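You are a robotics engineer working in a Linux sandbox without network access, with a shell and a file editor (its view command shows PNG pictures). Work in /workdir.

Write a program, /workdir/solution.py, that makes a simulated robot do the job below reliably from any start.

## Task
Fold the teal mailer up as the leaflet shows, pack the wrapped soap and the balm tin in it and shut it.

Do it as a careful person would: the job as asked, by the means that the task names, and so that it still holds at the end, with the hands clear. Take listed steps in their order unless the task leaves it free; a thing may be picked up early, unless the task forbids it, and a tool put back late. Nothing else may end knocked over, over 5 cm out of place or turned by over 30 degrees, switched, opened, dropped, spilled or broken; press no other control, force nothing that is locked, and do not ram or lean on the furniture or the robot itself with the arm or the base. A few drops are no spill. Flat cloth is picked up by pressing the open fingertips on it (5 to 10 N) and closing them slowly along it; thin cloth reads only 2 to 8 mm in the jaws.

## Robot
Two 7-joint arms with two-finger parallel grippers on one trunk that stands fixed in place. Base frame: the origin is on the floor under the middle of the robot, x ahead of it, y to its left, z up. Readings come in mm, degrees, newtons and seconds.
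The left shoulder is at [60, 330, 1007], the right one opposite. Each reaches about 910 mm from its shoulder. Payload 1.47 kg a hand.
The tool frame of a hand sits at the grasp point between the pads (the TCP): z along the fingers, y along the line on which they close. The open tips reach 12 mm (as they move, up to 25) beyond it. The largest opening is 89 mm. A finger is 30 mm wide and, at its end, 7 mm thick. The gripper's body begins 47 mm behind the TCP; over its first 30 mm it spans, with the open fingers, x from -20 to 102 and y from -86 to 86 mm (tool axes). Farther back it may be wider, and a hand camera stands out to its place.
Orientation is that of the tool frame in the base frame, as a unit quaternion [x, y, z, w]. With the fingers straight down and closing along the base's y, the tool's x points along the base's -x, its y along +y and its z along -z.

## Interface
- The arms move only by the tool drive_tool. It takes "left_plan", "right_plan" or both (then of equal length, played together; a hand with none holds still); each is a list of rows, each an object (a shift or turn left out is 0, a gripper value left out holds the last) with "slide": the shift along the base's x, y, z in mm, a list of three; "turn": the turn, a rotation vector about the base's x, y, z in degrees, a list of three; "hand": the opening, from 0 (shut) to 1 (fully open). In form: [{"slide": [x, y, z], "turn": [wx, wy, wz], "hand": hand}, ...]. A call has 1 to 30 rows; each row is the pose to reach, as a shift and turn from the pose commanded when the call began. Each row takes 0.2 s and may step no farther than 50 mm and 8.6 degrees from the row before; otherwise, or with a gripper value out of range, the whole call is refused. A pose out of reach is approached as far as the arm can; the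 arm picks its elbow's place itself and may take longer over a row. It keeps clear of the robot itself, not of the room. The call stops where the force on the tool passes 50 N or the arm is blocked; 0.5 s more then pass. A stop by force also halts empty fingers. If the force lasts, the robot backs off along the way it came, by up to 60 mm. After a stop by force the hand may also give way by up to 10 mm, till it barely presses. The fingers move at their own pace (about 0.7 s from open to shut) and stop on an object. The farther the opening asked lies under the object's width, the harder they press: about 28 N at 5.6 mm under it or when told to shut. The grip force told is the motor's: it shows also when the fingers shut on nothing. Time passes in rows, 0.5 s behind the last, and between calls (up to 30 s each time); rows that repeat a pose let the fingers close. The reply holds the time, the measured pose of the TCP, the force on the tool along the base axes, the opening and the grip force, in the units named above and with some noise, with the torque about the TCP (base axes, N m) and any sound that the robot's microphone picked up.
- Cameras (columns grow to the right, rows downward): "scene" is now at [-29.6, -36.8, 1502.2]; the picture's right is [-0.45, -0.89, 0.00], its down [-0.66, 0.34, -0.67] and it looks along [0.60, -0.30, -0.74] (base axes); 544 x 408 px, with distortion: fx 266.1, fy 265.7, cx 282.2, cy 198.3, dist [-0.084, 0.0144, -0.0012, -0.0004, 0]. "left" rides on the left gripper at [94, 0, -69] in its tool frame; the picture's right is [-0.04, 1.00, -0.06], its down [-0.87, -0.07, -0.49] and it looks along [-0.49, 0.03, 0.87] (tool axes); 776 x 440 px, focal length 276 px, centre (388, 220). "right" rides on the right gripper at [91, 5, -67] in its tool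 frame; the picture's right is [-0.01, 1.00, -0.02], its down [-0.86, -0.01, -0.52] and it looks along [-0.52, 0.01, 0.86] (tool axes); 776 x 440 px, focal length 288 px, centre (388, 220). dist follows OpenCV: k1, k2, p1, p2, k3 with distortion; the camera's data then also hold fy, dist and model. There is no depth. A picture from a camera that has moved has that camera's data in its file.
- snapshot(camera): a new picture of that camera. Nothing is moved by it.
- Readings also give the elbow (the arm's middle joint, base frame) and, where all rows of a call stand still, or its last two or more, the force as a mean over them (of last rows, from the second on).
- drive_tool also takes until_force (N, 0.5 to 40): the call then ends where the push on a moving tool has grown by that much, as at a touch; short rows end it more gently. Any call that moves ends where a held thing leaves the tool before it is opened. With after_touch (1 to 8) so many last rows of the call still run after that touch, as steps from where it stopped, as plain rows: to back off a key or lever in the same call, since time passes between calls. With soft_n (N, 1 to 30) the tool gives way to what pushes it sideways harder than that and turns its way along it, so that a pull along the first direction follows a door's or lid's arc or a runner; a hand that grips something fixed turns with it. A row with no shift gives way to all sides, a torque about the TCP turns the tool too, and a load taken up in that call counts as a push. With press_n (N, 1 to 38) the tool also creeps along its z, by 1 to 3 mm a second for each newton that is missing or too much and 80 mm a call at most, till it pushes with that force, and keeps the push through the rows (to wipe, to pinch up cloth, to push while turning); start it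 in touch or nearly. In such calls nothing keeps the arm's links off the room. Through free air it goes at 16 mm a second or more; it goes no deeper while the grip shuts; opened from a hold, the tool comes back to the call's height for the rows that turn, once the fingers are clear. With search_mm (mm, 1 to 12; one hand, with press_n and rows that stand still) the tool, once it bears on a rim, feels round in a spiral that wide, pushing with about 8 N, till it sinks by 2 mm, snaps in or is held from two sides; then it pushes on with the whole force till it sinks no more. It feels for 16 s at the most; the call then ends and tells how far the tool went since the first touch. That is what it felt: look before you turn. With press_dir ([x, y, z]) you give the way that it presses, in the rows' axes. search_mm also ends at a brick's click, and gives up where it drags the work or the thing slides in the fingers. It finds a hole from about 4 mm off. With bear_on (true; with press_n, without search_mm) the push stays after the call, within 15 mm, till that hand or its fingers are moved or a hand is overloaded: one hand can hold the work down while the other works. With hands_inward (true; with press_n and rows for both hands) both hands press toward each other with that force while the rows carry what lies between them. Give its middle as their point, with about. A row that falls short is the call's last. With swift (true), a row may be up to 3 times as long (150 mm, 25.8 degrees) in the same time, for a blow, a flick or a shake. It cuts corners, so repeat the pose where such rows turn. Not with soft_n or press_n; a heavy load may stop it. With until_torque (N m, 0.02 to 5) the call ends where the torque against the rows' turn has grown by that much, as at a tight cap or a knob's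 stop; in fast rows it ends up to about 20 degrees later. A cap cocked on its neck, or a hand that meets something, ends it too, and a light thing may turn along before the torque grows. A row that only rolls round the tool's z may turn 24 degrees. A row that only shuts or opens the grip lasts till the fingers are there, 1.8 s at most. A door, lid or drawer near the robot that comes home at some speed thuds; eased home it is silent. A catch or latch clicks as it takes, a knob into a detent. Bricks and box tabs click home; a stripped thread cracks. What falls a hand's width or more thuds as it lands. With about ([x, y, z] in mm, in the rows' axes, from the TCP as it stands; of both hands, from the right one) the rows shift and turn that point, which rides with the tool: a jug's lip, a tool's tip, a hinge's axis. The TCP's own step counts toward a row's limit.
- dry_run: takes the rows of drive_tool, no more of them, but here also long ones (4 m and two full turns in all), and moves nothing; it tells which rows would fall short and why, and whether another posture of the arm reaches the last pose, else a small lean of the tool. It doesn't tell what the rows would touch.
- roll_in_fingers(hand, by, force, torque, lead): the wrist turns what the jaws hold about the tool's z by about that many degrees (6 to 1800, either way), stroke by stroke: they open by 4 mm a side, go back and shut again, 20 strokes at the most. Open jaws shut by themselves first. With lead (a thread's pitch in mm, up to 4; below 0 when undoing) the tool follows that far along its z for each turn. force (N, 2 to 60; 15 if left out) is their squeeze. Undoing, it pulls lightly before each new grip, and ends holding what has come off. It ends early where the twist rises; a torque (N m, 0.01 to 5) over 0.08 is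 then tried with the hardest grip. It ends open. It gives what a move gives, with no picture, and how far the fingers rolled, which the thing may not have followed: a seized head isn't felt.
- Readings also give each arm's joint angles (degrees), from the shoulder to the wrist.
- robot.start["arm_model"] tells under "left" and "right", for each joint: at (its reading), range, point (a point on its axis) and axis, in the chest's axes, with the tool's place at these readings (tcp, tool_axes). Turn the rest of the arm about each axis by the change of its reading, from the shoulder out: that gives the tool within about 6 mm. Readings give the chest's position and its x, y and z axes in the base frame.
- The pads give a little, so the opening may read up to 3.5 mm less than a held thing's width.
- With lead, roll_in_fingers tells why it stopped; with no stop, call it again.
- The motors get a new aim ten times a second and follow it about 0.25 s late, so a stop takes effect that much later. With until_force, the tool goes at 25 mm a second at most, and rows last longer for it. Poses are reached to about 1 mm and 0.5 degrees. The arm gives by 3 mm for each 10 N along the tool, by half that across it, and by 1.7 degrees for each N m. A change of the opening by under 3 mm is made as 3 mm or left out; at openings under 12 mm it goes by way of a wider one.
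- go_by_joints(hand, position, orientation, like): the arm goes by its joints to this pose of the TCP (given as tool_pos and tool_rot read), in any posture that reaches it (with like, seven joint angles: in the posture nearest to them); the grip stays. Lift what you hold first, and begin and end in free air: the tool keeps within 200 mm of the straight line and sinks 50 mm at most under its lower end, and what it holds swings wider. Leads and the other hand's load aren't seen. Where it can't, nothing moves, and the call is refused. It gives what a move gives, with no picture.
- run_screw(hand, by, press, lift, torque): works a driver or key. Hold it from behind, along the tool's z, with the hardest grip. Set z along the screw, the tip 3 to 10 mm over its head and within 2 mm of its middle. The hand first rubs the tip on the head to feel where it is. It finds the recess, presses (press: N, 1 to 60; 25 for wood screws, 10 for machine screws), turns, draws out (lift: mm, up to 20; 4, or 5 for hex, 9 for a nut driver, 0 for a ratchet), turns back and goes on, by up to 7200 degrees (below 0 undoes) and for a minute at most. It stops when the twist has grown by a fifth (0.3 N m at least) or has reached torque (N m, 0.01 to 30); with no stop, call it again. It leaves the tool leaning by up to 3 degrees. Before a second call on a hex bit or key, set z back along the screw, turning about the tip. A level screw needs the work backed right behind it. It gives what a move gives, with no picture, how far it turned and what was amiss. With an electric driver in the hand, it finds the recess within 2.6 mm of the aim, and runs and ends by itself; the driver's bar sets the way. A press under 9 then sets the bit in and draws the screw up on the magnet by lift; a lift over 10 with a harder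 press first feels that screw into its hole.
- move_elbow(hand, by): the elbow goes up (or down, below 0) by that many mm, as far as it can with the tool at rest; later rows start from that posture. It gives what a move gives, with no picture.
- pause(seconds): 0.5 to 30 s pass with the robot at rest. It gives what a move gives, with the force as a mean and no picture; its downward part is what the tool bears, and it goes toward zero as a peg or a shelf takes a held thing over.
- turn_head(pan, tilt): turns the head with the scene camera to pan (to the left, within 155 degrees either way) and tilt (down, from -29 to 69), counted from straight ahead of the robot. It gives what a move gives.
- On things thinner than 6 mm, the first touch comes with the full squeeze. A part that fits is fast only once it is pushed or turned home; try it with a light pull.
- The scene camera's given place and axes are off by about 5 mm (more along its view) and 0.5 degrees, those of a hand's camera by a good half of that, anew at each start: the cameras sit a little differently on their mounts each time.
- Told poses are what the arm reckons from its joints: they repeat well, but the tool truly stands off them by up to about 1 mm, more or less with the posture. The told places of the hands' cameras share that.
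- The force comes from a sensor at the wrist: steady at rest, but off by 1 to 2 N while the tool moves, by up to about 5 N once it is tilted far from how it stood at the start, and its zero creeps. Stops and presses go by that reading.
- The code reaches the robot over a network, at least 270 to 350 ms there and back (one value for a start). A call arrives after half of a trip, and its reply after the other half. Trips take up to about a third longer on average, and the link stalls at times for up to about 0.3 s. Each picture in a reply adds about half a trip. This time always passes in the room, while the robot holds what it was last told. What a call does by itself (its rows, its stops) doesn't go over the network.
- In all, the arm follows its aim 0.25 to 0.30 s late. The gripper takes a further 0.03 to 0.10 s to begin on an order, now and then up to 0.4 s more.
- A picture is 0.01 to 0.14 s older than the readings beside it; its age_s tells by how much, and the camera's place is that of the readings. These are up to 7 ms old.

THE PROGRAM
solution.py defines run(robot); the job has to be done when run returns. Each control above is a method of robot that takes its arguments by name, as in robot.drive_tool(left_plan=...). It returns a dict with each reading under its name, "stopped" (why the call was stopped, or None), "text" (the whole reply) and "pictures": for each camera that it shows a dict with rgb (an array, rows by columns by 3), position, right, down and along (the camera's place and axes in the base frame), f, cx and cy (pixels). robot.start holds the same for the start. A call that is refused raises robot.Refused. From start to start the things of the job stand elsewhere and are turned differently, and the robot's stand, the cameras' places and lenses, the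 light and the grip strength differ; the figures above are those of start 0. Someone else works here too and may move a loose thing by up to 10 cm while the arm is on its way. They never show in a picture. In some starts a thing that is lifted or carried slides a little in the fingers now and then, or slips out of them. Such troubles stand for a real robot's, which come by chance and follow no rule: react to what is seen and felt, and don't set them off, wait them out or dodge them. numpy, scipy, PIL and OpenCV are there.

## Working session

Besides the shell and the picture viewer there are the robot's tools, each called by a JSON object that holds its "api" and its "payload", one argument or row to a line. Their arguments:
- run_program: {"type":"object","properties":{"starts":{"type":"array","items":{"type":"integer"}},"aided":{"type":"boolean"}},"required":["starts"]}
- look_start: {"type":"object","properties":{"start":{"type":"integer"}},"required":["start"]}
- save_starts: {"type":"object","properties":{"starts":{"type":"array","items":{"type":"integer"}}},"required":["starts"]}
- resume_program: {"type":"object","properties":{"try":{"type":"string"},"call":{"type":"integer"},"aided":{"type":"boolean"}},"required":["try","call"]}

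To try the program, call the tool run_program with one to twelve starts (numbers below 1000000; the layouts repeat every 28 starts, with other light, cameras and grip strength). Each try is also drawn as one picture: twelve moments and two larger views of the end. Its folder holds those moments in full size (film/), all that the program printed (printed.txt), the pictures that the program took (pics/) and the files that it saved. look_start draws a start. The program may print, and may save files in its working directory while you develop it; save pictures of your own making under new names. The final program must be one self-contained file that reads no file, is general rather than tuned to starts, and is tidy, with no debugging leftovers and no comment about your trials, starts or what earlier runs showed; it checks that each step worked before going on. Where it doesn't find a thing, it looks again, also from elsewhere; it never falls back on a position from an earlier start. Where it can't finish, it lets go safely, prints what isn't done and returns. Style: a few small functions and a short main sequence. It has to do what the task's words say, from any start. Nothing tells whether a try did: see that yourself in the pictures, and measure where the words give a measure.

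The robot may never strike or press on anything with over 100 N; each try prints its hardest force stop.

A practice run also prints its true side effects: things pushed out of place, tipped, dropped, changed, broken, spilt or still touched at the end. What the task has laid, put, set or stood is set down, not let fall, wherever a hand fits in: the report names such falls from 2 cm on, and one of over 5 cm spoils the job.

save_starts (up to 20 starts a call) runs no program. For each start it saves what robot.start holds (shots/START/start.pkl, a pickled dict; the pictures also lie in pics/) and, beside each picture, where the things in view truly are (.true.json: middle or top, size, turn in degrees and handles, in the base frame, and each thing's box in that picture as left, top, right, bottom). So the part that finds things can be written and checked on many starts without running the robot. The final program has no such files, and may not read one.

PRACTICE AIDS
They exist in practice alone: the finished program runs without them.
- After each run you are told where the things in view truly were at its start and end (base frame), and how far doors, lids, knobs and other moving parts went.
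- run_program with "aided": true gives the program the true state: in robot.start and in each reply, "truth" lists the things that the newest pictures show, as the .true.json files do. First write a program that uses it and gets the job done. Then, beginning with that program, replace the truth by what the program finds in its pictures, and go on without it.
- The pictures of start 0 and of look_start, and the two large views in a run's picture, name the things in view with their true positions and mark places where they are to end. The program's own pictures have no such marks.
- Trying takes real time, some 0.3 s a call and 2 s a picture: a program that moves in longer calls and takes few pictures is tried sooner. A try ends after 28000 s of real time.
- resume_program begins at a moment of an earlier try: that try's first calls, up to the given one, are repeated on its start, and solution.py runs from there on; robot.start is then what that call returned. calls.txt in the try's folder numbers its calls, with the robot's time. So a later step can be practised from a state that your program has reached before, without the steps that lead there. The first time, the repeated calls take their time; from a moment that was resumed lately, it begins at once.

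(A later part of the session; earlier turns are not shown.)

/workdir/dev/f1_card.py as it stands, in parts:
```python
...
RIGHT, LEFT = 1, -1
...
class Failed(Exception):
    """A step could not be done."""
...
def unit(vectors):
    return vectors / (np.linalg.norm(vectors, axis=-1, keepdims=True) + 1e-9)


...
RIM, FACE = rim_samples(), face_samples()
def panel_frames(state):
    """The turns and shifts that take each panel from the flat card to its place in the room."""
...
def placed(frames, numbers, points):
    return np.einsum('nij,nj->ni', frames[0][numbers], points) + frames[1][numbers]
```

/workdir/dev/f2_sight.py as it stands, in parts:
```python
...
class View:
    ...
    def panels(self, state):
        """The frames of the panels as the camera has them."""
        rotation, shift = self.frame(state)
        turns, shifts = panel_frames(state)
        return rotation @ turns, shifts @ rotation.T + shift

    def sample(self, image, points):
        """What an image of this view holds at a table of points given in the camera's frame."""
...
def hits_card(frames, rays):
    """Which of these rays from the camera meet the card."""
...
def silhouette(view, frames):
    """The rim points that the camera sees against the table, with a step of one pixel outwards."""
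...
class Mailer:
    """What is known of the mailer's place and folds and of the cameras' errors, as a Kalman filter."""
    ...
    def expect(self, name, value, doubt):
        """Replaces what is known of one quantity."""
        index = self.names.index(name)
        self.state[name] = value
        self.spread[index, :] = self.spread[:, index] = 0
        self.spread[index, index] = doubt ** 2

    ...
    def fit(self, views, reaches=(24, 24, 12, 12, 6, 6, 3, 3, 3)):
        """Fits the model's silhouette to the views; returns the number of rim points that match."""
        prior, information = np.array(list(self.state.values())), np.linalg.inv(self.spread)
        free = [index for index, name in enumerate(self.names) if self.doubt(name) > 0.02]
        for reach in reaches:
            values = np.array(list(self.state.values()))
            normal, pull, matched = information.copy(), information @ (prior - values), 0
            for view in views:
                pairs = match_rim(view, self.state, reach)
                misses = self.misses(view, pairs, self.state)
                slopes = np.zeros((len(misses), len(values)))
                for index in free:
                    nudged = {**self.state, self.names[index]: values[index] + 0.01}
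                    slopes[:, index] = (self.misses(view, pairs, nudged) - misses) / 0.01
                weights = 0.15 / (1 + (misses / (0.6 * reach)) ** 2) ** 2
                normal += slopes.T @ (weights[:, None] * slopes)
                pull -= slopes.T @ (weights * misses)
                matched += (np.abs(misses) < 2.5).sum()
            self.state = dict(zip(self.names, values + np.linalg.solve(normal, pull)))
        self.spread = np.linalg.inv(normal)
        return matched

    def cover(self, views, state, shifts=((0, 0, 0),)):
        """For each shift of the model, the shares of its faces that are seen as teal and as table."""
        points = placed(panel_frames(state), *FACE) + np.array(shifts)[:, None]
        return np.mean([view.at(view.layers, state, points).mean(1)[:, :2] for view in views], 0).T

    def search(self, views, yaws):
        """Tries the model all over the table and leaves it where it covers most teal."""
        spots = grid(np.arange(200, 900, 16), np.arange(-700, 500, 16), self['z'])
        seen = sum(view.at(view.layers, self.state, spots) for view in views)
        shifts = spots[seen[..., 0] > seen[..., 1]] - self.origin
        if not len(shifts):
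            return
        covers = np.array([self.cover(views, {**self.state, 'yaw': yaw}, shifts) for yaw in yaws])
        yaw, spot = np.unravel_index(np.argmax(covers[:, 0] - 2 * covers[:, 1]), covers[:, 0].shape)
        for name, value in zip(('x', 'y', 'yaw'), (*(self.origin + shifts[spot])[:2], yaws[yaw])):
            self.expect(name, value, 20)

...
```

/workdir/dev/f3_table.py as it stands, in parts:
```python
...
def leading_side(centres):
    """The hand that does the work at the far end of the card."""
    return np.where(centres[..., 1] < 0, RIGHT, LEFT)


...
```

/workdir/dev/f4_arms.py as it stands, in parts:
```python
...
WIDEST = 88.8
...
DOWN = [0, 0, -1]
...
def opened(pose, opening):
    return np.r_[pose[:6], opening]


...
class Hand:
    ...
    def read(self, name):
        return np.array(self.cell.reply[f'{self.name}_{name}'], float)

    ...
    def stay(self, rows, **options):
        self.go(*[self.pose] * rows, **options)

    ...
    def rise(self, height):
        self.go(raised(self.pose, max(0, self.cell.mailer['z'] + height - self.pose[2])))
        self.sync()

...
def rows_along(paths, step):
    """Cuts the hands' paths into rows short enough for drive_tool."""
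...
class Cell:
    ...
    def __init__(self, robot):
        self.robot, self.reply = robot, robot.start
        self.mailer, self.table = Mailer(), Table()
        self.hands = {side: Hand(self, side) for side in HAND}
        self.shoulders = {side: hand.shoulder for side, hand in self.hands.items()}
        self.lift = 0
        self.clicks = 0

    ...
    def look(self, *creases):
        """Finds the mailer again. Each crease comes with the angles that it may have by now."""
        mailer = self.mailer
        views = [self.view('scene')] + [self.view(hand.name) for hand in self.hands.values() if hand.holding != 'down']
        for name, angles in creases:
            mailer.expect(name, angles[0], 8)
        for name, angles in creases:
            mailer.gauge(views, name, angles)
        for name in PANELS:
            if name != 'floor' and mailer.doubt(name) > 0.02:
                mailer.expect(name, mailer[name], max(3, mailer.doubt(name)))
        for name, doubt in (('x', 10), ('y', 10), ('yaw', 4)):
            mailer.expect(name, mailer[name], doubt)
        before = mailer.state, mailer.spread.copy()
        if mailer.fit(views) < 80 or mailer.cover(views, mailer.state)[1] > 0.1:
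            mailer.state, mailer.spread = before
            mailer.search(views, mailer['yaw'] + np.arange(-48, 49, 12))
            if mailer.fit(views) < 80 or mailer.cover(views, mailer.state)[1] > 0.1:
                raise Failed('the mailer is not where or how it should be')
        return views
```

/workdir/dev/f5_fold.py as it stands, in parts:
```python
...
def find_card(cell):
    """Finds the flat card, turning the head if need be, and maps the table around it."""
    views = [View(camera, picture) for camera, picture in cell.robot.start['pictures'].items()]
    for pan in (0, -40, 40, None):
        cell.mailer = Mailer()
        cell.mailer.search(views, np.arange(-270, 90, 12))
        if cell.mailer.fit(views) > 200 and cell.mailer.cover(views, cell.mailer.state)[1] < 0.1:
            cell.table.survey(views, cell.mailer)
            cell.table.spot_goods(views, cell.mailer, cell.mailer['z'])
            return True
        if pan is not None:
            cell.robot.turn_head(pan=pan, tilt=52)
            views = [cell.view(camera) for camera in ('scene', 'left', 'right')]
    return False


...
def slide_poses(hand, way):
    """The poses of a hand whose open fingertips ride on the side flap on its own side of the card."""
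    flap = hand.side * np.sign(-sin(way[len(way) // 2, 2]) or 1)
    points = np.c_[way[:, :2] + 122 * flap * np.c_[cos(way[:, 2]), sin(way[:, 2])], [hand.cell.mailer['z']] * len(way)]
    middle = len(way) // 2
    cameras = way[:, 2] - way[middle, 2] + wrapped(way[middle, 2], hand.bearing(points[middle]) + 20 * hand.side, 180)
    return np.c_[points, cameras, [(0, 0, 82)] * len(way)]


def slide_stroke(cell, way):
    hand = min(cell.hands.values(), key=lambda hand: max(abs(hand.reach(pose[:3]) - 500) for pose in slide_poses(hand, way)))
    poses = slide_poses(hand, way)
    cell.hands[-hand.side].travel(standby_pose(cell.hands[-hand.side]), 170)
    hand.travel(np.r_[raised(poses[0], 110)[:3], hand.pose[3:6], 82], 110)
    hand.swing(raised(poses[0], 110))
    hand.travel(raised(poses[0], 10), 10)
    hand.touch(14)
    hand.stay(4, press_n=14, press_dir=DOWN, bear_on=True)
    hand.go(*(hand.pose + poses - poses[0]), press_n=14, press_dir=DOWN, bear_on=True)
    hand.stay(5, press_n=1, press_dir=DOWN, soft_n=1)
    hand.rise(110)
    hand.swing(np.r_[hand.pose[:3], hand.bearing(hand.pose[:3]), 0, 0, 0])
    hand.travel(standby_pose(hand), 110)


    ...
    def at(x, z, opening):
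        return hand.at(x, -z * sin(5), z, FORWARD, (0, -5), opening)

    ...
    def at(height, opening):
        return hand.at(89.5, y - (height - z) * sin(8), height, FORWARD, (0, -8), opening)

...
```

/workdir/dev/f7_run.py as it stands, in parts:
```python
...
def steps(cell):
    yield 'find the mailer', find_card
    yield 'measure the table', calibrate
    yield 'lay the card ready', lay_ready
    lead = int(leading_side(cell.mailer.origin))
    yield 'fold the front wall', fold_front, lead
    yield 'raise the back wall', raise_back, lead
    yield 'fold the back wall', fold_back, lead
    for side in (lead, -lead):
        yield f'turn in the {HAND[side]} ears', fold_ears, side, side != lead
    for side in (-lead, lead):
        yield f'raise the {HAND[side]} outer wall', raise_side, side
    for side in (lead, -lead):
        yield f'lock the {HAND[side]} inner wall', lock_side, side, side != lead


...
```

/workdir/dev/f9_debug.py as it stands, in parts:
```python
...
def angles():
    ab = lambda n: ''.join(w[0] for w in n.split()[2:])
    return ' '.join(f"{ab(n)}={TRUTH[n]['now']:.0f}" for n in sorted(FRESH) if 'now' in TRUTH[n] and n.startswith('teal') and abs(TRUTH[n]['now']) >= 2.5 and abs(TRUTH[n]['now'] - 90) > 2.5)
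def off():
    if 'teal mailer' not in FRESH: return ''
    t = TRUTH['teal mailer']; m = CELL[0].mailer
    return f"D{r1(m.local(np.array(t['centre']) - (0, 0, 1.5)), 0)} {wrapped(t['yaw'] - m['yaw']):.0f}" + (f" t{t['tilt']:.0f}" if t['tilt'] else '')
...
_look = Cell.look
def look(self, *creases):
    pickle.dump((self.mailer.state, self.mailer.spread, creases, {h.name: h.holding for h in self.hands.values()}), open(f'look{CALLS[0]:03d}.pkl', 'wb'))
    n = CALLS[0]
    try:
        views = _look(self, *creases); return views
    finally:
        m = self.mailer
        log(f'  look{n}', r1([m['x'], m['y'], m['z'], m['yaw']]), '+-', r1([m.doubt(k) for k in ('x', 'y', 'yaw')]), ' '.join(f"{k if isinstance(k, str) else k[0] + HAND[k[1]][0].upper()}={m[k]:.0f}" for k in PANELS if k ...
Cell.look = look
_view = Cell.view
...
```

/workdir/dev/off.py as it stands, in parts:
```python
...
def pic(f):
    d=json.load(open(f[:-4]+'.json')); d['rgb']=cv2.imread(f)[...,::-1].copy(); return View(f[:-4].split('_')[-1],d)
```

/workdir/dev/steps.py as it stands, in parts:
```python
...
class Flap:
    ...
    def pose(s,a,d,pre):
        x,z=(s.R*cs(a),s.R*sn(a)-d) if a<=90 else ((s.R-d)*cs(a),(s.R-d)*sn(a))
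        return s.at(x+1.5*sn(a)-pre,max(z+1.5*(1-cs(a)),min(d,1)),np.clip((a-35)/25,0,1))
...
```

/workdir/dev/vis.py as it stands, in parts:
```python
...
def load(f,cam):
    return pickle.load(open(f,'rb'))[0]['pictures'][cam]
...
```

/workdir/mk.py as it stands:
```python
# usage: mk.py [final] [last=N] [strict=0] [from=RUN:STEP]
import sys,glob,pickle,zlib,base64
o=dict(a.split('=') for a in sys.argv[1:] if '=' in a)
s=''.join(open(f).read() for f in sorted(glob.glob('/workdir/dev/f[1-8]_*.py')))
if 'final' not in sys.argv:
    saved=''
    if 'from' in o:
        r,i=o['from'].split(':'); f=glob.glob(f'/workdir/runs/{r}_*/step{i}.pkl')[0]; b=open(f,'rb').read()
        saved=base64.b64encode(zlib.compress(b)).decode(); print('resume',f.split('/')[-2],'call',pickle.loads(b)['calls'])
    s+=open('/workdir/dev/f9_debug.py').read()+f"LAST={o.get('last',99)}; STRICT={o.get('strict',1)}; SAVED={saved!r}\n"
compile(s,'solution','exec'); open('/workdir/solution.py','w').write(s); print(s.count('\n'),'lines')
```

```bash
cd /workdir && for d in runs/065*; do echo $d; cut -c1-190 $d/log.txt; done
```

```text
runs/065_start13
== 0 find the mailer call 0
== 1 measure the table call 0
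#1 6s checked/calibrate:782 r[-132.2,-102.4,327.2] F[-0.1,-0.1,-0.1] o0 q[-52,-30,28,121,13,86,121] l[-64.1,265.2,223.6] F[-0.1,0.3,0.0] o0 q[25,11,16,101,-3,68,-137]  D[2,-2,-3] 0
#2 10s calibrate/swing:640 l[-72.2,277.1,170.1] F[0.3,0.2,0.2] o0 q[38,12,1,109,0,59,0]  D[2,-2,-3] 0
#3 13s calibrate/swing:640 r[-12.1,-100.4,169.9] F[-0.5,-0.3,0.1] o0 q[-13,-2,7,125,0,56,0]  D[2,-2,-3] 0
  look3 [489.0,-284.5,734.7,18.5] +- [0.3,0.3,0.1]  |  D[0,1,-1] 1
#7 18s calibrate/travel:633 l[-72.0,276.4,169.4] F[0.1,0.3,0.0] o0 q[38,13,1,107,0,60,0]  D[0,1,-1] 1
#8 20s calibrate/travel:633 r[0.1,0.5,18.2] F[0.0,0.0,-0.1] o0 q[0,13,6,137,-2,31,2]  D[0,1,-1] 1
#9 26s calibrate/touch:622 r[0.3,0.4,0.9] F[-0.3,0.2,0.6] o0 q[0,16,6,137,-3,28,2]  D[0,1,-1] 1
#10 27s checked/calibrate:791 r[0.6,0.4,0.8] F[-1.0,0.2,2.8] o0 q[0,16,6,137,-3,28,2]  D[0,1,-1] 1
#11 29s travel/rise:625 r[-0.3,-0.1,98.9] F[-0.2,-0.2,-0.1] o0 q[0,2,6,134,0,44,0]  D[0,0,1] 1
#12 32s calibrate/travel:633 r[-65.8,-182.8,169.9] F[-0.1,-0.5,-0.5] o0 q[-13,-1,-6,125,0,56,0]  D[0,0,1] 1
  look12 [489.0,-284.7,732.6,18.4] +- [0.3,0.3,0.1]  |  D[0,1,1] 1
== 2 lay the card ready call 15
#16 38s slide_stroke/travel:633 l[-71.8,276.7,170.8] F[-0.1,0.1,0.0] o0 q[38,13,1,108,0,60,0]  D[0,1,1] 1
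#17 42s slide_stroke/travel:633 r[122.4,0.3,110.4] F[-0.2,0.3,-0.2] o82 q[4,22,5,107,-3,51,30]  D[0,1,1] 1
#18 44s slide_stroke/swing:640 r[121.9,0.0,109.7] F[-0.3,-0.1,-0.5] o82 q[8,22,0,107,0,51,-10]  D[0,1,1] 1
#19 46s slide_stroke/travel:633 r[121.6,0.1,9.9] F[-0.2,0.2,-0.4] o82 q[8,33,0,109,-1,38,-9]  D[0,1,1] 1
#20 49s slide_stroke/touch:622 r[122.2,-0.1,3.3] F[-0.4,0.3,0.7] o82 q[8,34,0,109,-1,38,-9]  D[0,1,1] 1
#21 50s lay_ready/slide_stroke:815 r[123.4,-0.6,2.7] F[-5.1,0.9,14.1] o84 q[8,34,0,109,0,37,-9]  D[1,0,1] 1
#22 56s lay_ready/slide_stroke:816 r[50.3,-65.7,2.1] F[4.9,2.9,13.5] o84 q[11,26,-11,123,11,30,29]  D[-26,-2,1] -28
#23 58s lay_ready/slide_stroke:817 r[44.9,-65.4,4.1] F[0.4,0.5,1.3] o83 q[11,25,-11,124,12,31,28]  D[-29,-2,1] -28
  !#23 lay_ready/slide_stroke:817 stopped in row 5 (right hand): the held thing left the tool; the commanded pose is now the measured one
#24 59s lay_ready/slide_stroke:817 r[49.8,-65.8,3.9] F[-2.5,1.0,4.4] o83 q[11,26,-11,122,11,32,29]  D[-27,-4,1] -28
#25 61s slide_stroke/rise:625 r[49.5,-65.3,108.2] F[-0.5,-0.2,-0.1] o82 q[13,13,-14,120,6,46,33]  D[-27,-4,1] -28
#26 62s slide_stroke/swing:640 r[49.5,-65.4,108.3] F[-0.2,0.1,-0.1] o82 q[0,13,0,120,0,47,0]  D[-27,-4,1] -28
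#27 65s slide_stroke/travel:633 r[-66.1,-182.4,170.2] F[-0.3,0.1,-0.2] o0 q[-10,-1,-10,125,0,56,0]  D[-27,-4,1] -28
  look27 [464.6,-297.7,732.6,-10.1] +- [0.3,0.2,0.1]  |  D[0,1,1] 0
#31 72s slide_stroke/travel:633 l[46.1,283.4,168.8] F[0.0,0.1,-0.2] o0 q[39,14,1,106,0,60,0]  D[0,1,1] 0
#32 75s slide_stroke/travel:633 r[122.1,-0.1,109.3] F[-0.5,-0.3,0.1] o82 q[2,18,-1,113,0,49,21]  D[0,1,1] 0
#33 76s slide_stroke/swing:640 r[122.0,-0.2,110.7] F[0.1,-0.3,-0.3] o82 q[1,18,1,113,0,49,12]  D[0,1,1] 0
#34 78s slide_stroke/travel:633 r[121.6,0.0,9.4] F[-0.1,0.1,-0.6] o82 q[0,29,1,116,0,35,11]  D[0,1,1] 0
#35 81s slide_stroke/touch:622 r[122.4,-0.1,3.4] F[-0.3,-0.2,0.4] o82 q[0,30,1,116,0,35,11]  D[0,1,1] 0
#36 83s lay_ready/slide_stroke:815 r[123.2,0.5,2.8] F[-5.9,-1.2,14.9] o84 q[1,30,0,116,-1,34,12]  D[0,1,1] 0
#37 88s lay_ready/slide_stroke:816 r[32.0,-53.8,2.0] F[5.4,2.1,13.7] o84 q[10,17,-12,139,10,23,58]  D[-38,20,1] -34
#38 90s lay_ready/slide_stroke:817 r[27.8,-54.9,3.7] F[-0.1,0.6,1.7] o82 q[10,16,-12,140,10,24,59]  D[-41,20,1] -34
  !#38 lay_ready/slide_stroke:817 stopped in row 5 (right hand): the held thing left the tool; the commanded pose is now the measured one
#39 91s lay_ready/slide_stroke:817 r[31.5,-54.2,4.1] F[-2.2,0.7,5.2] o83 q[10,16,-12,139,10,24,59]  D[-40,19,1] -34
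#40 93s slide_stroke/rise:625 r[32.0,-54.0,108.3] F[0.0,-0.3,-0.1] o82 q[12,1,-15,137,1,41,65]  D[-40,19,1] -34
#41 96s slide_stroke/swing:640 r[32.2,-53.6,107.8] F[0.6,-0.3,-0.3] o82 q[10,2,-14,135,1,43,-1]  D[-40,19,1] -34
#42 98s slide_stroke/travel:633 r[48.7,-187.2,170.8] F[-0.3,-0.2,-0.3] o0 q[1,-1,-22,125,-1,56,1]  D[-40,19,1] -34
  look42 [475.2,-303.1,732.6,-13.8] +- [0.7,0.6,0.2]  |  D[-52,19,1] -30
#46 104s slide_stroke/travel:633 l[61.6,280.6,170.1] F[0.0,0.3,0.2] o0 q[38,17,1,102,0,61,0]  D[-52,19,1] -30
#47 107s slide_stroke/travel:633 r[122.1,0.1,110.3] F[-0.2,-0.4,-0.6] o82 q[11,20,-12,111,5,50,18]  D[-52,19,1] -30
#48 108s slide_stroke/swing:640 r[121.7,0.2,109.3] F[0.1,0.1,-0.2] o82 q[0,19,0,111,0,50,14]  D[-52,19,1] -30
#49 110s slide_stroke/travel:633 r[122.6,-0.2,10.6] F[0.0,-0.2,-0.1] o82 q[0,30,0,114,0,36,13]  D[-52,19,1] -30
#50 114s slide_stroke/touch:622 r[122.5,0.2,3.2] F[0.0,-0.2,0.3] o82 q[0,31,0,114,0,36,13]  D[-52,19,1] -30
#51 115s lay_ready/slide_stroke:815 r[123.4,0.2,2.6] F[-6.6,-1.3,14.9] o84 q[0,32,0,113,1,36,13]  D[-51,19,1] -30
#52 120s lay_ready/slide_stroke:816 r[35.3,-26.2,2.0] F[5.2,3.0,14.4] o85 q[10,19,-10,136,10,24,53]  D[-94,63,1] -53
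#53 122s lay_ready/slide_stroke:817 r[31.4,-28.7,4.3] F[0.3,0.4,1.2] o82 q[10,18,-10,136,9,26,54]  D[-96,63,1] -53
  !#53 lay_ready/slide_stroke:817 stopped in row 5 (right hand): the held thing left the tool; the commanded pose is now the measured one
#54 124s lay_ready/slide_stroke:817 r[35.0,-27.1,4.0] F[-2.7,-1.4,6.4] o84 q[10,19,-10,135,9,26,54]  D[-94,63,1] -53
#55 125s slide_stroke/rise:625 r[35.2,-25.8,107.9] F[0.2,-0.1,0.2] o82 q[12,4,-13,133,2,42,59]  D[-94,63,1] -53
#56 128s slide_stroke/swing:640 r[35.6,-26.1,108.0] F[0.2,0.0,0.0] o82 q[9,4,-10,132,1,44,-1]  D[-94,63,1] -53
#57 130s slide_stroke/travel:633 r[61.0,-183.0,169.6] F[0.3,0.0,0.0] o0 q[-1,1,-20,123,0,56,0]  D[-94,63,1] -53
  look57 [398.8,-219.7,732.6,-66.8] +- [0.3,0.3,0.1]  |  D[-1,0,1] -0
#61 137s slide_stroke/travel:633 r[239.7,0.5,169.9] F[0.0,0.3,-0.1] o0 q[2,-2,-16,126,-1,56,1]  D[-1,0,1] -0
#62 140s slide_stroke/travel:633 l[121.7,-0.4,109.9] F[0.1,-0.1,0.0] o82 q[50,18,7,113,-3,49,19]  D[-1,0,1] -0
#63 141s slide_stroke/swing:640 l[122.0,-0.4,109.7] F[0.1,0.2,-0.3] o82 q[57,18,-1,113,0,49,-10]  D[-1,0,1] -0
#64 144s slide_stroke/travel:633 l[121.8,0.3,10.0] F[0.2,0.2,-0.2] o82 q[56,29,0,116,0,35,-10]  D[-1,0,1] -0
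#65 146s slide_stroke/touch:622 l[121.6,0.1,3.7] F[0.3,0.6,0.2] o82 q[56,30,0,116,0,34,-10]  D[-1,0,1] -0
#66 148s lay_ready/slide_stroke:815 l[120.7,1.0,3.4] F[5.7,-1.7,14.7] o84 q[56,30,0,116,0,34,-11]  D[0,0,1] -0
#67 150s lay_ready/slide_stroke:816 l[108.4,22.6,3.8] F[0.3,0.2,3.0] o83 q[54,32,1,112,0,36,-13]  D[13,16,1] -1
  !#67 lay_ready/slide_stroke:816 stopped in row 7 (left hand): the held thing left the tool; the commanded pose is now the measured one
FAILED 2 lay the card ready #67 row 1 steps farther than a row can; nothing moved
END 2 #67  D[13,16,1] -1
runs/065_start19
== 0 find the mailer call 0
== 1 measure the table call 0
#1 5s checked/calibrate:782 r[122.1,258.8,239.1] F[0.1,-0.1,0.0] o0 q[-46,-47,22,147,16,78,115] l[-81.0,-158.9,320.5] F[0.1,-0.1,0.1] o0 q[29,11,14,85,-3,84,-137]  D[1,-1,1] 0
#2 9s calibrate/swing:640 l[-94.4,-172.6,169.9] F[0.2,0.0,0.0] o0 q[36,10,4,111,-1,59,0]  D[1,-1,1] 0
#3 12s calibrate/swing:640 r[-57.3,177.4,169.6] F[0.1,-0.2,-0.2] o0 q[-11,-1,5,125,0,56,0]  D[1,-1,1] 0
  look3 [498.1,-192.5,732.8,-195.3] +- [0.4,0.3,0.1]  |  D[0,0,3] 0
#7 17s calibrate/travel:633 l[-95.4,-172.5,169.9] F[0.0,0.0,0.4] o0 q[36,10,4,111,-1,59,1]  D[0,0,3] 0
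#8 20s calibrate/travel:633 r[0.2,0.4,18.2] F[0.2,-0.1,0.0] o0 q[6,17,11,131,-6,32,4]  D[0,0,3] 0
#9 24s calibrate/touch:622 r[-0.3,0.1,6.0] F[0.2,-0.4,0.3] o0 q[7,19,10,131,-7,30,5]  D[0,0,3] 0
#10 25s checked/calibrate:791 r[-0.3,0.1,5.9] F[0.9,0.2,2.7] o0 q[7,19,10,131,-7,30,5]  D[0,0,3] 0
#11 27s travel/rise:625 r[0.5,0.6,99.3] F[0.2,-0.5,-0.1] o0 q[5,6,12,129,-2,45,1]  D[0,0,0] 0
#12 30s calibrate/travel:633 r[-95.2,268.3,170.2] F[0.3,-0.4,0.0] o0 q[-12,5,-6,118,1,58,0]  D[0,0,0] 0
  look12 [498.2,-192.6,735.7,-195.3] +- [0.4,0.3,0.1]  |  D[0,-1,0] 0
== 2 lay the card ready call 15
#16 36s slide_stroke/travel:633 l[-94.8,-172.2,170.2] F[-0.2,0.1,0.2] o0 q[36,10,4,111,-1,59,0]  D[0,-1,0] 0
#17 40s slide_stroke/travel:633 r[-122.1,-0.9,109.6] F[0.3,-0.4,0.0] o82 q[6,25,5,102,-2,53,30]  D[0,-1,0] 0
#18 41s slide_stroke/swing:640 r[-122.2,0.4,110.3] F[0.2,-0.6,0.0] o82 q[11,25,0,102,0,53,26]  D[0,-1,0] 0
#19 43s slide_stroke/travel:633 r[-122.1,-0.8,9.2] F[0.2,-0.4,0.0] o82 q[11,35,0,105,0,40,26]  D[0,-1,0] 0
#20 46s slide_stroke/touch:622 r[-121.7,-0.9,3.6] F[0.1,-0.2,0.7] o82 q[11,35,0,105,0,40,26]  D[0,-1,0] 0
#21 47s lay_ready/slide_stroke:815 r[-122.3,-1.8,3.1] F[6.1,1.4,13.9] o84 q[11,36,0,105,0,39,27]  D[-1,-1,0] 0
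#22 53s lay_ready/slide_stroke:816 r[-119.9,-96.1,2.6] F[-4.0,2.6,12.4] o84 q[13,43,8,92,-9,44,1]  D[-25,-30,0] 26
#23 55s lay_ready/slide_stroke:817 r[-114.8,-99.2,4.8] F[0.4,-0.2,0.2] o82 q[13,43,8,92,-9,46,0]  D[-23,-30,0] 26
  !#23 lay_ready/slide_stroke:817 stopped in row 5 (right hand): the held thing left the tool; the commanded pose is now the measured one
#24 56s lay_ready/slide_stroke:817 r[-121.0,-96.3,4.0] F[0.7,-1.1,2.8] o83 q[13,43,8,91,-9,46,-1]  D[-24,-29,0] 26
#25 57s slide_stroke/rise:625 r[-120.2,-94.9,108.8] F[0.7,-0.4,-0.6] o82 q[12,34,9,89,-7,58,-2]  D[-24,-29,0] 26
#26 58s slide_stroke/swing:640 r[-119.9,-94.7,108.8] F[0.3,-0.3,-0.1] o82 q[19,33,0,89,0,58,0]  D[-24,-29,0] 26
#27 63s slide_stroke/travel:633 r[-95.1,268.0,170.4] F[0.3,-0.6,0.2] o0 q[-2,5,-17,118,2,58,-2]  D[-24,-29,0] 26
  look27 [528.3,-171.4,735.7,-168.8] +- [0.4,0.3,0.1]  |  D[-1,0,0] -0
#31 69s slide_stroke/travel:633 l[13.6,-191.8,169.5] F[0.0,-0.1,0.2] o0 q[33,16,2,104,0,61,0]  D[-1,0,0] -0
#32 73s slide_stroke/travel:633 r[122.1,0.1,110.1] F[0.0,-0.6,0.1] o82 q[16,-9,6,146,1,43,38]  D[-1,0,0] -0
#33 75s slide_stroke/swing:640 r[121.9,0.1,110.3] F[-0.3,-0.8,0.3] o82 q[18,-9,3,146,0,43,10]  D[-1,0,0] -0
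#34 77s slide_stroke/travel:633 r[122.7,-0.4,9.6] F[-0.1,-0.7,0.1] o82 q[18,8,3,149,-1,23,11]  D[-1,0,0] -0
#35 79s slide_stroke/touch:622 r[122.2,-0.2,3.6] F[0.1,-0.7,0.7] o82 q[18,9,3,149,-1,22,11]  D[-1,0,0] -0
#36 81s lay_ready/slide_stroke:815 r[121.8,-0.3,2.9] F[4.6,-0.6,13.3] o84 q[18,9,3,149,-1,22,11]  D[-1,0,0] -0
#37 84s lay_ready/slide_stroke:816 r[117.0,50.9,3.5] F[-0.3,-0.9,2.7] o82 q[7,9,5,150,0,21,-22]  D[7,8,0] 18
  !#37 lay_ready/slide_stroke:816 stopped in row 11 (right hand): the held thing left the tool; the commanded pose is now the measured one
FAILED 2 lay the card ready #37 row 1 steps farther than a row can; nothing moved
END 2 #37  D[7,8,0] 18
runs/065_start21
== 0 find the mailer call 0
== 1 measure the table call 0
#1 5s checked/calibrate:782 r[-19.5,-287.2,310.7] F[0.4,0.1,0.0] o0 q[42,-15,-5,116,-1,79,-112] l[158.6,-24.7,328.1] F[0.0,0.1,0.1] o0 q[82,-33,-46,116,-23,88,-138]  D[1,2,-3] 0
#2 8s calibrate/swing:640 l[201.7,187.1,170.0] F[0.0,0.0,0.1] o0 q[-7,-2,-3,126,0,56,0]  D[1,2,-3] 0
#3 12s calibrate/swing:640 r[62.9,-116.5,169.9] F[0.1,-0.1,-0.1] o0 q[34,25,0,90,0,65,0]  D[1,2,-3] 0
  look3 [561.5,137.7,736.0,-34.4] +- [0.3,0.3,0.1]  |  D[0,0,-2] 0
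#7 16s calibrate/travel:633 r[160.9,-166.2,169.7] F[0.3,0.2,0.0] o0 q[27,25,-4,90,2,65,-1]  D[0,0,-2] 0
#8 20s calibrate/travel:633 l[0.2,0.0,17.9] F[0.0,-0.1,0.1] o0 q[10,29,12,112,-9,40,6]  D[0,0,-2] 0
#9 25s calibrate/touch:622 l[-0.3,0.4,1.3] F[-0.1,0.2,0.6] o0 q[10,31,12,112,-10,38,7]  D[0,0,-2] 0
#10 26s checked/calibrate:791 l[-0.7,0.5,1.2] F[1.4,-0.2,4.0] o0 q[10,31,12,112,-10,38,7]  D[0,0,-2] 0
#11 28s travel/rise:625 l[0.4,0.4,98.5] F[-0.1,0.3,0.0] o0 q[8,20,14,110,-6,50,4]  D[0,0,-1] 0
#12 32s calibrate/travel:633 l[202.4,186.2,170.0] F[0.0,-0.2,0.3] o0 q[-9,-2,-1,126,0,56,0]  D[0,0,-1] 0
  look12 [561.7,137.6,734.2,-34.3] +- [0.3,0.3,0.1]  |  D[0,1,-1] 0
== 2 lay the card ready call 15
#16 37s slide_stroke/travel:633 r[160.6,-166.7,170.8] F[0.4,0.3,0.1] o0 q[27,25,-4,90,2,65,-1]  D[0,1,-1] 0
#17 40s slide_stroke/travel:633 l[122.2,-0.2,110.2] F[-0.1,-0.1,0.2] o82 q[4,0,13,137,0,44,27]  D[0,1,-1] 0
#18 42s slide_stroke/swing:640 l[122.2,-0.5,110.1] F[0.3,-0.1,0.2] o82 q[4,0,13,136,0,44,-17]  D[0,1,-1] 0
#19 44s slide_stroke/travel:633 l[122.2,0.4,10.2] F[-0.1,-0.1,0.1] o82 q[5,14,11,140,-6,26,-13]  D[0,1,-1] 0
#20 47s slide_stroke/touch:622 l[121.4,0.0,3.3] F[-0.2,-0.3,0.9] o82 q[6,16,11,140,-6,25,-12]  D[0,1,-1] 0
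#21 49s lay_ready/slide_stroke:815 l[121.4,0.6,2.6] F[6.1,-1.6,15.7] o84 q[5,16,11,140,-6,25,-12]  D[0,1,-1] 0
#22 51s lay_ready/slide_stroke:816 l[98.7,16.1,3.1] F[0.5,-0.6,2.6] o81 q[5,19,11,134,-7,28,-15]  D[24,12,-1] -2
  !#22 lay_ready/slide_stroke:816 stopped in row 8 (left hand): the held thing left the tool; the commanded pose is now the measured one
FAILED 2 lay the card ready #22 row 1 steps farther than a row can; nothing moved
END 2 #22  D[24,12,-1] -2
```

```bash
cd /workdir && cat dev/off.py; ls runs/065_start13/pics | head -30; ls runs/065_start13; cat dev/coll.py; head -50 runs/064_start16/calls.txt | cut -c1-150 | tail -5
```

```text
import sys,time,json,glob,pickle
for f in ('f1_card','f2_sight','f3_table'): exec(compile(open(f'/workdir/dev/{f}.py').read(),f,'exec'))
def truth(s):
    seen={}
    for f in glob.glob(f'/workdir/shots/{s}/pics/*.true.json'):
        for t in json.load(open(f))['things']: seen[t['name']]=t
    return seen
def start(s): return pickle.load(open(f'/workdir/shots/{s}/start.pkl','rb'))
def pic(f):
    d=json.load(open(f[:-4]+'.json')); d['rgb']=cv2.imread(f)[...,::-1].copy(); return View(f[:-4].split('_')[-1],d)
000_left.json
000_left.png
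000_right.json
000_right.png
000_scene.json
000_scene.png
006_scene.json
006_scene.png
007_right.json
007_right.png
008_left.json
008_left.png
017_scene.json
017_scene.png
018_right.json
018_right.png
019_left.json
019_left.png
037_scene.json
037_scene.png
038_right.json
038_right.png
039_left.json
039_left.png
056_scene.json
056_scene.png
057_right.json
057_right.png
058_left.json
058_left.png
calls.txt
film
film.png
log.txt
look003.pkl
look012.pkl
look027.pkl
look042.pkl
look057.pkl
pics
printed.txt
solution.py
step0.pkl
step1.pkl
step2.pkl
import numpy as np, cv2
from scipy.spatial.transform import Rotation as Rot
from scipy.spatial import cKDTree
exec(open('/workdir/dev/kin.py').read()); exec(open('/workdir/dev/base2.py').read()); exec(open('/workdir/dev/model.py').read())
def box(x,y,z,s=3):
    g=np.stack(np.meshgrid(*[np.linspace(a,b,int(abs(b-a)/s)+2) for a,b in(x,y,z)],indexing='ij'),-1)
    return np.vstack([g[i].reshape(-1,3) for i in(0,-1)]+[g[:,i].reshape(-1,3) for i in(0,-1)]+[g[:,:,i].reshape(-1,3) for i in(0,-1)])
from functools import lru_cache
@lru_cache(None)
def hand(o):
    t=tip_reach(o); h=o/2
    fing=np.vstack([box((-15,15),(s*h,s*(h+w)),(t-a,t-b),2) for s in(1,-1) for w,a,b in((6.5,0,8),(12.5,8,42))])
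    body=[box((-15,15),(s*h,s*(h+w)),(t-a,t-b),2) for s in(1,-1) for w,a,b in((16,40,43),(19,43,46),(22,46,49),(25,49,52),(28,52,55),(33,55,70))]
    body+=[box((-60,-30),(-12,12),(-118,-150))]
    body+=[box((-21,21),(-47,47),(-47,-80)),box((-37,37),(-50,50),(-80,-150))]
    a=np.linspace(0,6.28,60); body+=[np.c_[45*np.cos(a),45*np.sin(a),0*a+z] for z in range(-150,-290,-5)]
    return dict(finger=fing,body=np.vstack(body),cam=np.vstack([box((78,105),(-25,25),(-55,-88)),box((30,90),(-15,15),(-85,-130))]))
def hpts(k,p,cam,lean=(0,0),o=0):
    p,R=tcp(np.r_[k*p[0],p[1],p[2],90+k*(cam-90),k*lean[0],lean[1],o])
    return {n:p+R.apply(v) for n,v in hand(o).items()}
FL={}
for n,(_,_,_,o) in PANELS.items():
    o=np.array(o,np.float32); g=np.stack(np.meshgrid(np.arange(-216,217,2.),np.arange(-116,280,2.)),-1).reshape(-1,2)
    g=g[(g>=o.min(0)-1).all(1)&(g<=o.max(0)+1).all(1)]
    g=g[[cv2.pointPolygonTest(o,tuple(map(float,q)),False)>=0 for q in g]]; FL[n]=np.c_[g,0*g[:,0]+1.5]
def check(tag,ang,*hands,thr=12):
    T=placings(ang); out=[]; H=[hpts(*h) for h in hands]
    for h,hp in zip(hands,H):
        for part,P in hp.items():
            tr=cKDTree(P)
            if P[:,2].min()<thr and part!='finger': out.append(f'{h[0]}{part}-table {P[:,2].min():.0f}')
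            for n in PANELS:
                d=tr.query(FL[n]@T[n][0].T+T[n][1],distance_upper_bound=thr+2)[0].min()-1.5
                if d<thr: out.append(f"{h[0]}{part}-{n if isinstance(n,str) else n[0]+str(n[1])} {d:.0f}")
    if len(H)==2: out.append('hands %.0f'%cKDTree(np.vstack(list(H[0].values()))).query(np.vstack(list(H[1].values()))[::3])[0].min())
    print(tag,'; '.join(out))
46 91.2 s snapshot
47 93.8 s drive_tool
48 95.5 s drive_tool
49 95.8 s snapshot
50 99.2 s drive_tool
```

```bash
cd /workdir && python3 - <<'E'
import re
s=open('dev/f2_sight.py').read()
s=s.replace('''    def cover(self, views, state, shifts=((0, 0, 0),)):''','''    def conflict(self, views):
        """The share of the silhouette that has table just inside it or card just outside it."""
        right = wrong = 0
        for view in views:
            frames = view.panels(self.state)
            *_, points, steps = silhouette(view, frames)
            if len(points):
                steps = unit(steps) * np.maximum(4, 2 * np.linalg.norm(steps, axis=1))[:, None]
                inside, outside = view.sample(view.layers, np.stack([points - steps, points + steps])) > 0.5
                right += (inside[:, 0] & outside[:, 1]).sum()
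                wrong += (inside[:, 1] & hits_card(frames, points - 2 * steps)
                          | outside[:, 0] & ~hits_card(frames, points + 2 * steps)).sum()
        return (wrong + 10) / (right + wrong + 10)

    def cover(self, views, state, shifts):''')
open('dev/f2_sight.py','w').write(s)
E
cat >> dev/off.py <<'E'
def looks(run):
    """yield (n, prior, views) for each look of a run"""
    d=glob.glob(f'/workdir/runs/{run}*')[0]
    pics=sorted(glob.glob(d+'/pics/*.png')); pics=[p for p in pics if not p.split('/')[-1].startswith('000')]
    groups=[]
    for p in pics:
        if 'scene' in p or not groups: groups.append([])
        groups[-1].append(p)
    for f,g in zip(sorted(glob.glob(d+'/look*.pkl')),groups):
        yield f[-7:-4],pickle.load(open(f,'rb')),g
E
cat > /tmp/l1.py <<'E'
exec(open('/workdir/dev/off.py').read())
for run in sys.argv[1:]:
  for n,(st,sp,cr,hold),g in looks(run):
    m=Mailer(); m.state,m.spread=st,sp; views=[pic(p) for p in g]
    for name, doubt in (('x', 10), ('y', 10), ('yaw', 4)): m.expect(name,m[name],doubt)
    k=m.fit(views); print(run,n,k,round(m.conflict(views),3),np.round([m['x'],m['y'],m['yaw']],1))
E
python3 /tmp/l1.py 065_start13 065_start19 065_start21
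```

```text
065_start13 003 810 0.025 [ 489.  -284.5   18.5]
065_start13 012 846 0.017 [ 489.  -284.7   18.4]
065_start13 027 76 0.903 [ 505.1 -291.8   17.2]
065_start13 042 143 0.842 [ 475.2 -303.1  -13.8]
065_start13 057 135 0.831 [ 480.2 -301.8  -19.5]
065_start19 003 659 0.044 [ 498.1 -192.5 -195.3]
065_start19 012 669 0.025 [ 498.2 -192.6 -195.3]
065_start19 027 47 0.931 [ 511.8 -187.9 -192.2]
065_start21 003 678 0.019 [561.5 137.7 -34.4]
065_start21 012 665 0.019 [561.7 137.6 -34.3]
```

```bash
cd /workdir && python3 - <<'E'
s=open('dev/f4_arms.py').read()
old=s[s.index("        before = mailer.state, mailer.spread.copy()"):s.index("        return views")]
s=s.replace(old,'''        before = dict(mailer.state), mailer.spread.copy()
        if not mailer.fit(views):
            mailer.state, mailer.spread = before
            mailer.search(views, mailer['yaw'] + np.arange(-48, 49, 12))
            if not mailer.fit(views):
                raise Failed('the mailer is not where or how it should be')
''')
s=s.replace('''                rows = rows[max(1, int(re.search(r'in row (\\d+)', text).group(1)) - 1):]
                for hand in paths:
                    hand.pose = opened(hand.pose, hand.read('opening'))
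''','''                rows = rows[min(len(rows) - 1, int(re.search(r'in row (\\d+)', text).group(1))):]
                for hand in paths:
                    hand.pose = opened(hand.pose, hand.read('opening'))
                rows = rows_along(dict(zip(paths, rows.swapaxes(0, 1))), step)
''')
open('dev/f4_arms.py','w').write(s)
s=open('dev/f2_sight.py').read()
s=s.replace('''"""Fits the model's silhouette to the views; returns the number of rim points that match."""''','''"""Fits the model's silhouette to the views, and tells whether it matches them."""''')
s=s.replace("normal, pull, matched = information.copy(), information @ (prior - values), 0","normal, pull = information.copy(), information @ (prior - values)")
s=s.replace("                matched += (np.abs(misses) < 2.5).sum()\n","")
s=s.replace("        return matched\n","        return self.conflict(views) < 0.35\n")
old=s[s.index("    def cover(self"):s.index("    def search(")]
s=s.replace(old,'''    def cover(self, views, yaw, shifts):
        """For each shift of the model, how much of its faces is seen as teal rather than as table."""
        points = placed(panel_frames({**self.state, 'yaw': yaw}), *FACE) + shifts[:, None]
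        return sum(view.at(view.layers, self.state, points).mean(1) @ (1, -2, 0) for view in views)

''')
s=s.replace('''        covers = np.array([self.cover(views, {**self.state, 'yaw': yaw}, shifts) for yaw in yaws])
        yaw, spot = np.unravel_index(np.argmax(covers[:, 0] - 2 * covers[:, 1]), covers[:, 0].shape)
''','''        covers = np.array([self.cover(views, yaw, shifts) for yaw in yaws])
        yaw, spot = np.unravel_index(covers.argmax(), covers.shape)
''')
open('dev/f2_sight.py','w').write(s)
s=open('dev/f5_fold.py').read()
s=s.replace("        if cell.mailer.fit(views) > 200 and cell.mailer.cover(views, cell.mailer.state)[1] < 0.1:","        if cell.mailer.fit(views):")
s=s.replace("[(0, 0, 82)]","[(0, 0, WIDEST)]").replace("hand.pose[3:6], 82]","hand.pose[3:6], WIDEST]")
s=s.replace('''    hand.stay(5, press_n=1, press_dir=DOWN, soft_n=1)
    hand.rise(110)
''','''    hand.rise(110)
    cell.mailer.state.update(zip(('x', 'y', 'yaw'), way[-1]))
''')
s=s.replace('''            return True
        slide_stroke(''','''            cell.lead = int(leading_side(cell.mailer.origin))
            return True
        slide_stroke(''')
open('dev/f5_fold.py','w').write(s)
s=open('dev/f7_run.py').read()
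s=s.replace("lead = int(leading_side(cell.mailer.origin))","lead = cell.lead")
open('dev/f7_run.py','w').write(s)
s=open('dev/f4_arms.py').read()
s=s.replace("        self.lift = 0\n","        self.lead = RIGHT\n        self.lift = 0\n")
open('dev/f4_arms.py','w').write(s)
s=open('dev/f9_debug.py').read()
s=s.replace("views = _look(self, *creases); return views","views = None; views = _look(self, *creases); return views").replace("'|', angles(), off())\nCell.look","f'c{m.conflict(views):.2f}' if views else 'LOST', '|', angles(), off())\nCell.look")
open('dev/f9_debug.py','w').write(s)
E
python3 mk.py last=12
```

```text
1249 lines
```

{"api": "run_program", "payload": {
  "starts": [16,21],
  "aided": true
}}

```text
start 16: the program ran to its end; ended at 101 s after 45 calls; force stops 1, the hardest at 50 N; side effects: gift box is still touched; picture: runs/066_start16/film.png
truly, at the start (base frame, mm): teal mailer middle [493.0, -183.0, 734.0], turned -96.0 degrees; wrapped soap middle [441.0, -495.0, 742.0], turned 11.0 degrees; teal mailer inside top [497.0, -184.0, 736.0], turned -96.0 degrees; balm tin middle [528.0, -449.0, 742.0], turned -9.0 degrees; teal mailer left front ear middle [422.0, -60.0, 734.0], turned to -0.0 degrees (shut 90.0, open 0.0); teal mailer left outer wall middle [507.0, -61.0, 734.0], turned to -0.0 degrees (shut 90.0, open 0.0); teal mailer left wall top middle [510.0, -28.0, 734.0], turned to 0.0 degrees (shut 90.0, open 0.0); teal mailer left inner wall middle [514.0, 4.0, 734.0], turned to 0.0 degrees (shut 90.0, open 0.0); teal mailer front wall middle [408.0, -174.0, 734.0], turned to 0.0 degrees (shut 90.0, open 0.0); teal mailer left back ear middle [590.0, -78.0, 734.0], turned to 0.0 degrees (shut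 90.0, open 0.0); teal mailer back wall middle [579.0, -193.0, 734.0], turned to -0.0 degrees (shut 90.0, open 0.0); scrap tin middle [518.0, 116.0, 746.0], turned -140.0 degrees; teal mailer right inner wall middle [473.0, -370.0, 734.0], turned to 0.0 degrees (shut 90.0, open 0.0); teal mailer right front ear middle [396.0, -288.0, 734.0], turned to -0.0 degrees (shut 90.0, open 0.0); teal mailer left lid wing middle [675.0, -99.0, 734.0], turned to 0.0 degrees (shut 90.0, open 0.0); teal mailer right outer wall middle [480.0, -305.0, 734.0], turned to -0.0 degrees (shut 90.0, open 0.0)
truly, at the end (base frame, mm): teal mailer middle [500.0, -179.0, 734.0], turned -103.0 degrees; wrapped soap middle [441.0, -495.0, 742.0], turned 11.0 degrees; teal mailer inside top [504.0, -180.0, 736.0], turned -103.0 degrees; balm tin middle [528.0, -449.0, 742.0], turned -9.0 degrees; teal mailer front wall middle [417.0, -161.0, 736.0], turned to 2.8 degrees (shut 90.0, open 0.0); teal mailer right outer wall middle [474.0, -299.0, 734.0], turned to 0.0 degrees (shut 90.0, open 0.0); teal mailer back wall middle [585.0, -198.0, 734.0], turned to 0.0 degrees (shut 90.0, open 0.0); teal mailer right back ear middle [558.0, -310.0, 734.0], turned to 0.0 degrees (shut 90.0, open 0.0); teal mailer left front ear middle [443.0, -49.0, 736.0], turned to 0.0 degrees (shut 90.0, open 0.0); teal mailer right wall top middle [467.0, -331.0, 734.0], turned to 0.1 degrees (shut 90.0, open 0.0); teal mailer right front ear middle [393.0, -273.0, 736.0], turned to 0.0 degrees (shut 90.0, open 0.0); teal mailer right inner wall middle [460.0, -363.0, 734.0], turned to 0.0 degrees (shut 90.0, open 0.0); teal mailer left outer wall middle [527.0, -59.0, 734.0], turned to 0.0 degrees (shut 90.0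, open 0.0); teal mailer lid middle [667.0, -216.0, 734.0], turned to -0.0 degrees (shut 90.0, open 0.0); teal mailer right lid wing middle [645.0, -318.0, 734.0], turned to 0.0 degrees (shut 90.0, open 0.0); teal mailer left back ear middle [608.0, -85.0, 734.0], turned to 0.0 degrees (shut 90.0, open 0.0)
truly, parts that move: teal mailer left front ear turns from 90 (shut) to 0 (open) degrees: -0 at the start, -0 to -0 on the way, 0 at the end; teal mailer left outer wall turns from 90 (shut) to 0 (open) degrees: -0 at the start, -0 to -0 on the way, 0 at the end; teal mailer left wall top turns from 90 (shut) to 0 (open) degrees: 0 at the start, 0 to 0 on the way, 0 at the end; teal mailer left inner wall turns from 90 (shut) to 0 (open) degrees: 0 at the start, 0 to 0 on the way, -0 at the end; teal mailer front wall turns from 90 (shut) to 0 (open) degrees: 0 at the start, 0 to 2.8 on the way, 2.8 at the end; teal mailer left back ear turns from 90 (shut) to 0 (open) degrees: 0 at the start, 0 to 0 on the way, 0 at the end; teal mailer back wall turns from 90 (shut) to 0 (open) degrees: -0 at the start, -0 to -0 on the way, 0 at the end; teal mailer right inner wall turns from 90 (shut) to 0 (open) degrees: 0 at the start, 0 to 0 on the way, 0 at the end
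  !#23 slide_stroke/rise:638 stopped in row 3 (right hand): the held thing left the tool; the commanded pose is now the measured one
  !#45 fold_front/pry:961 stopped in row 26 (right hand): the force on the tool passed its limit at 50 N (the readings are from after the stop); the commanded pose is now the measured one
FAILED 3 fold the front wall #45 stopped in row 26 (right hand): the force on the tool passed its limit at 50 N (the readings are from after the stop); the commanded pose is now the m
END 3 #45 fw=3 D[1,3,0] -1

start 21: the program ran to its end; ended at 171 s after 73 calls; force stops 0; side effects: none; picture: runs/066_start21/film.png
truly, at the start (base frame, mm): teal mailer middle [562.0, 138.0, 735.0], turned -34.0 degrees; wrapped soap middle [809.0, -56.0, 743.0], turned 170.0 degrees; teal mailer inside top [564.0, 141.0, 737.0], turned -34.0 degrees; balm tin middle [606.0, -74.0, 742.0], turned -16.0 degrees; teal mailer left wall top middle [433.0, 225.0, 735.0], turned to 0.0 degrees (shut 90.0, open 0.0); teal mailer left inner wall middle [406.0, 244.0, 735.0], turned to 0.0 degrees (shut 90.0, open 0.0); teal mailer left outer wall middle [460.0, 207.0, 735.0], turned to -0.0 degrees (shut 90.0, open 0.0); teal mailer left front ear middle [420.0, 132.0, 735.0], turned to -0.0 degrees (shut 90.0, open 0.0); teal mailer left back ear middle [515.0, 273.0, 735.0], turned to 0.0 degrees (shut 90.0, open 0.0); teal mailer front wall middle [514.0, 67.0, 735.0], turned to 0.0 degrees (shut 90.0, open 0.0); teal mailer back wall middle [611.0, 209.0, 735.0], turned to -0.0 degrees (shut 90.0, open 0.0); teal mailer left lid wing middle [573.0, 338.0, 735.0], turned to 0.0 degrees (shut 90.0, open 0.0); teal mailer right front ear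 middle [610.0, 3.0, 735.0], turned to -0.0 degrees (shut 90.0, open 0.0); scrap tin middle [407.0, 440.0, 748.0], turned -82.0 degrees; teal mailer lid middle [658.0, 279.0, 735.0], turned to -0.0 degrees (shut 90.0, open 0.0); teal mailer right outer wall middle [664.0, 69.0, 735.0], turned to -0.0 degrees (shut 90.0, open 0.0)
truly, at the end (base frame, mm): teal mailer middle [590.0, 124.0, 735.0], turned -57.0 degrees; wrapped soap middle [809.0, -56.0, 743.0], turned 170.0 degrees; teal mailer inside top [593.0, 126.0, 737.0], turned -57.0 degrees; balm tin middle [606.0, -74.0, 742.0], turned -16.0 degrees; teal mailer left inner wall middle [488.0, 282.0, 735.0], turned to -0.0 degrees (shut 90.0, open 0.0); teal mailer left wall top middle [505.0, 255.0, 735.0], turned to 0.2 degrees (shut 90.0, open 0.0); teal mailer right inner wall middle [692.0, -34.0, 735.0], turned to 0.0 degrees (shut 90.0, open 0.0); teal mailer right wall top middle [675.0, -7.0, 735.0], turned to 0.0 degrees (shut 90.0, open 0.0); teal mailer left outer wall middle [523.0, 227.0, 735.0], turned to 0.1 degrees (shut 90.0, open 0.0); teal mailer right outer wall middle [657.0, 21.0, 735.0], turned to 0.0 degrees (shut 90.0, open 0.0); teal mailer left front ear middle [457.0, 175.0, 735.0], turned to 0.0 degrees (shut 90.0, open 0.0); teal mailer right front ear middle [581.0, -18.0, 735.0], turned to 0.0 degrees (shut 90.0, open 0.0); teal mailer left back ear middle [599.0, 267.0, 735.0], turned to 0.1 degrees (shut 90.0, open 0.0); teal mailer right back ear middle [724.0, 74.0, 735.0], turned to 0.0 degrees (shut 90.0, open 0.0); teal mailer front wall middle [518.0, 78.0, 735.0], turned to 0.3 degrees (shut 90.0, open 0.0); scrap tin middle [407.0, 440.0, 748.0], turned -82.0 degrees
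truly, parts that move: teal mailer left wall top turns from 90 (shut) to 0 (open) degrees: 0 at the start, 0 to 0.2 on the way, 0.2 at the end; teal mailer left inner wall turns from 90 (shut) to 0 (open) degrees: 0 at the start, 0 to 0 on the way, -0 at the end; teal mailer left outer wall turns from 90 (shut) to 0 (open) degrees: -0 at the start, -0 to 0.1 on the way, 0.1 at the end; teal mailer left front ear turns from 90 (shut) to 0 (open) degrees: -0 at the start, -0 to -0 on the way, 0 at the end; teal mailer left back ear turns from 90 (shut) to 0 (open) degrees: 0 at the start, 0 to 0.1 on the way, 0.1 at the end; teal mailer front wall turns from 90 (shut) to 0 (open) degrees: 0 at the start, 0 to 0.3 on the way, 0.3 at the end; teal mailer back wall turns from 90 (shut) to 0 (open) degrees: -0 at the start, -0 to -0 on the way, -0 at the end; teal mailer left lid wing turns from 90 (shut) to 0 (open) degrees: 0 at the start, 0 to 0 on the way, 0 at the end
  !#23 slide_stroke/rise:638 stopped in row 3 (left hand): the held thing left the tool; the commanded pose is now the measured one
CHECK FAILED 3 fold the front wall #73  D[0,0,-1] 0
END 3 #73  D[0,0,-1] 0
```

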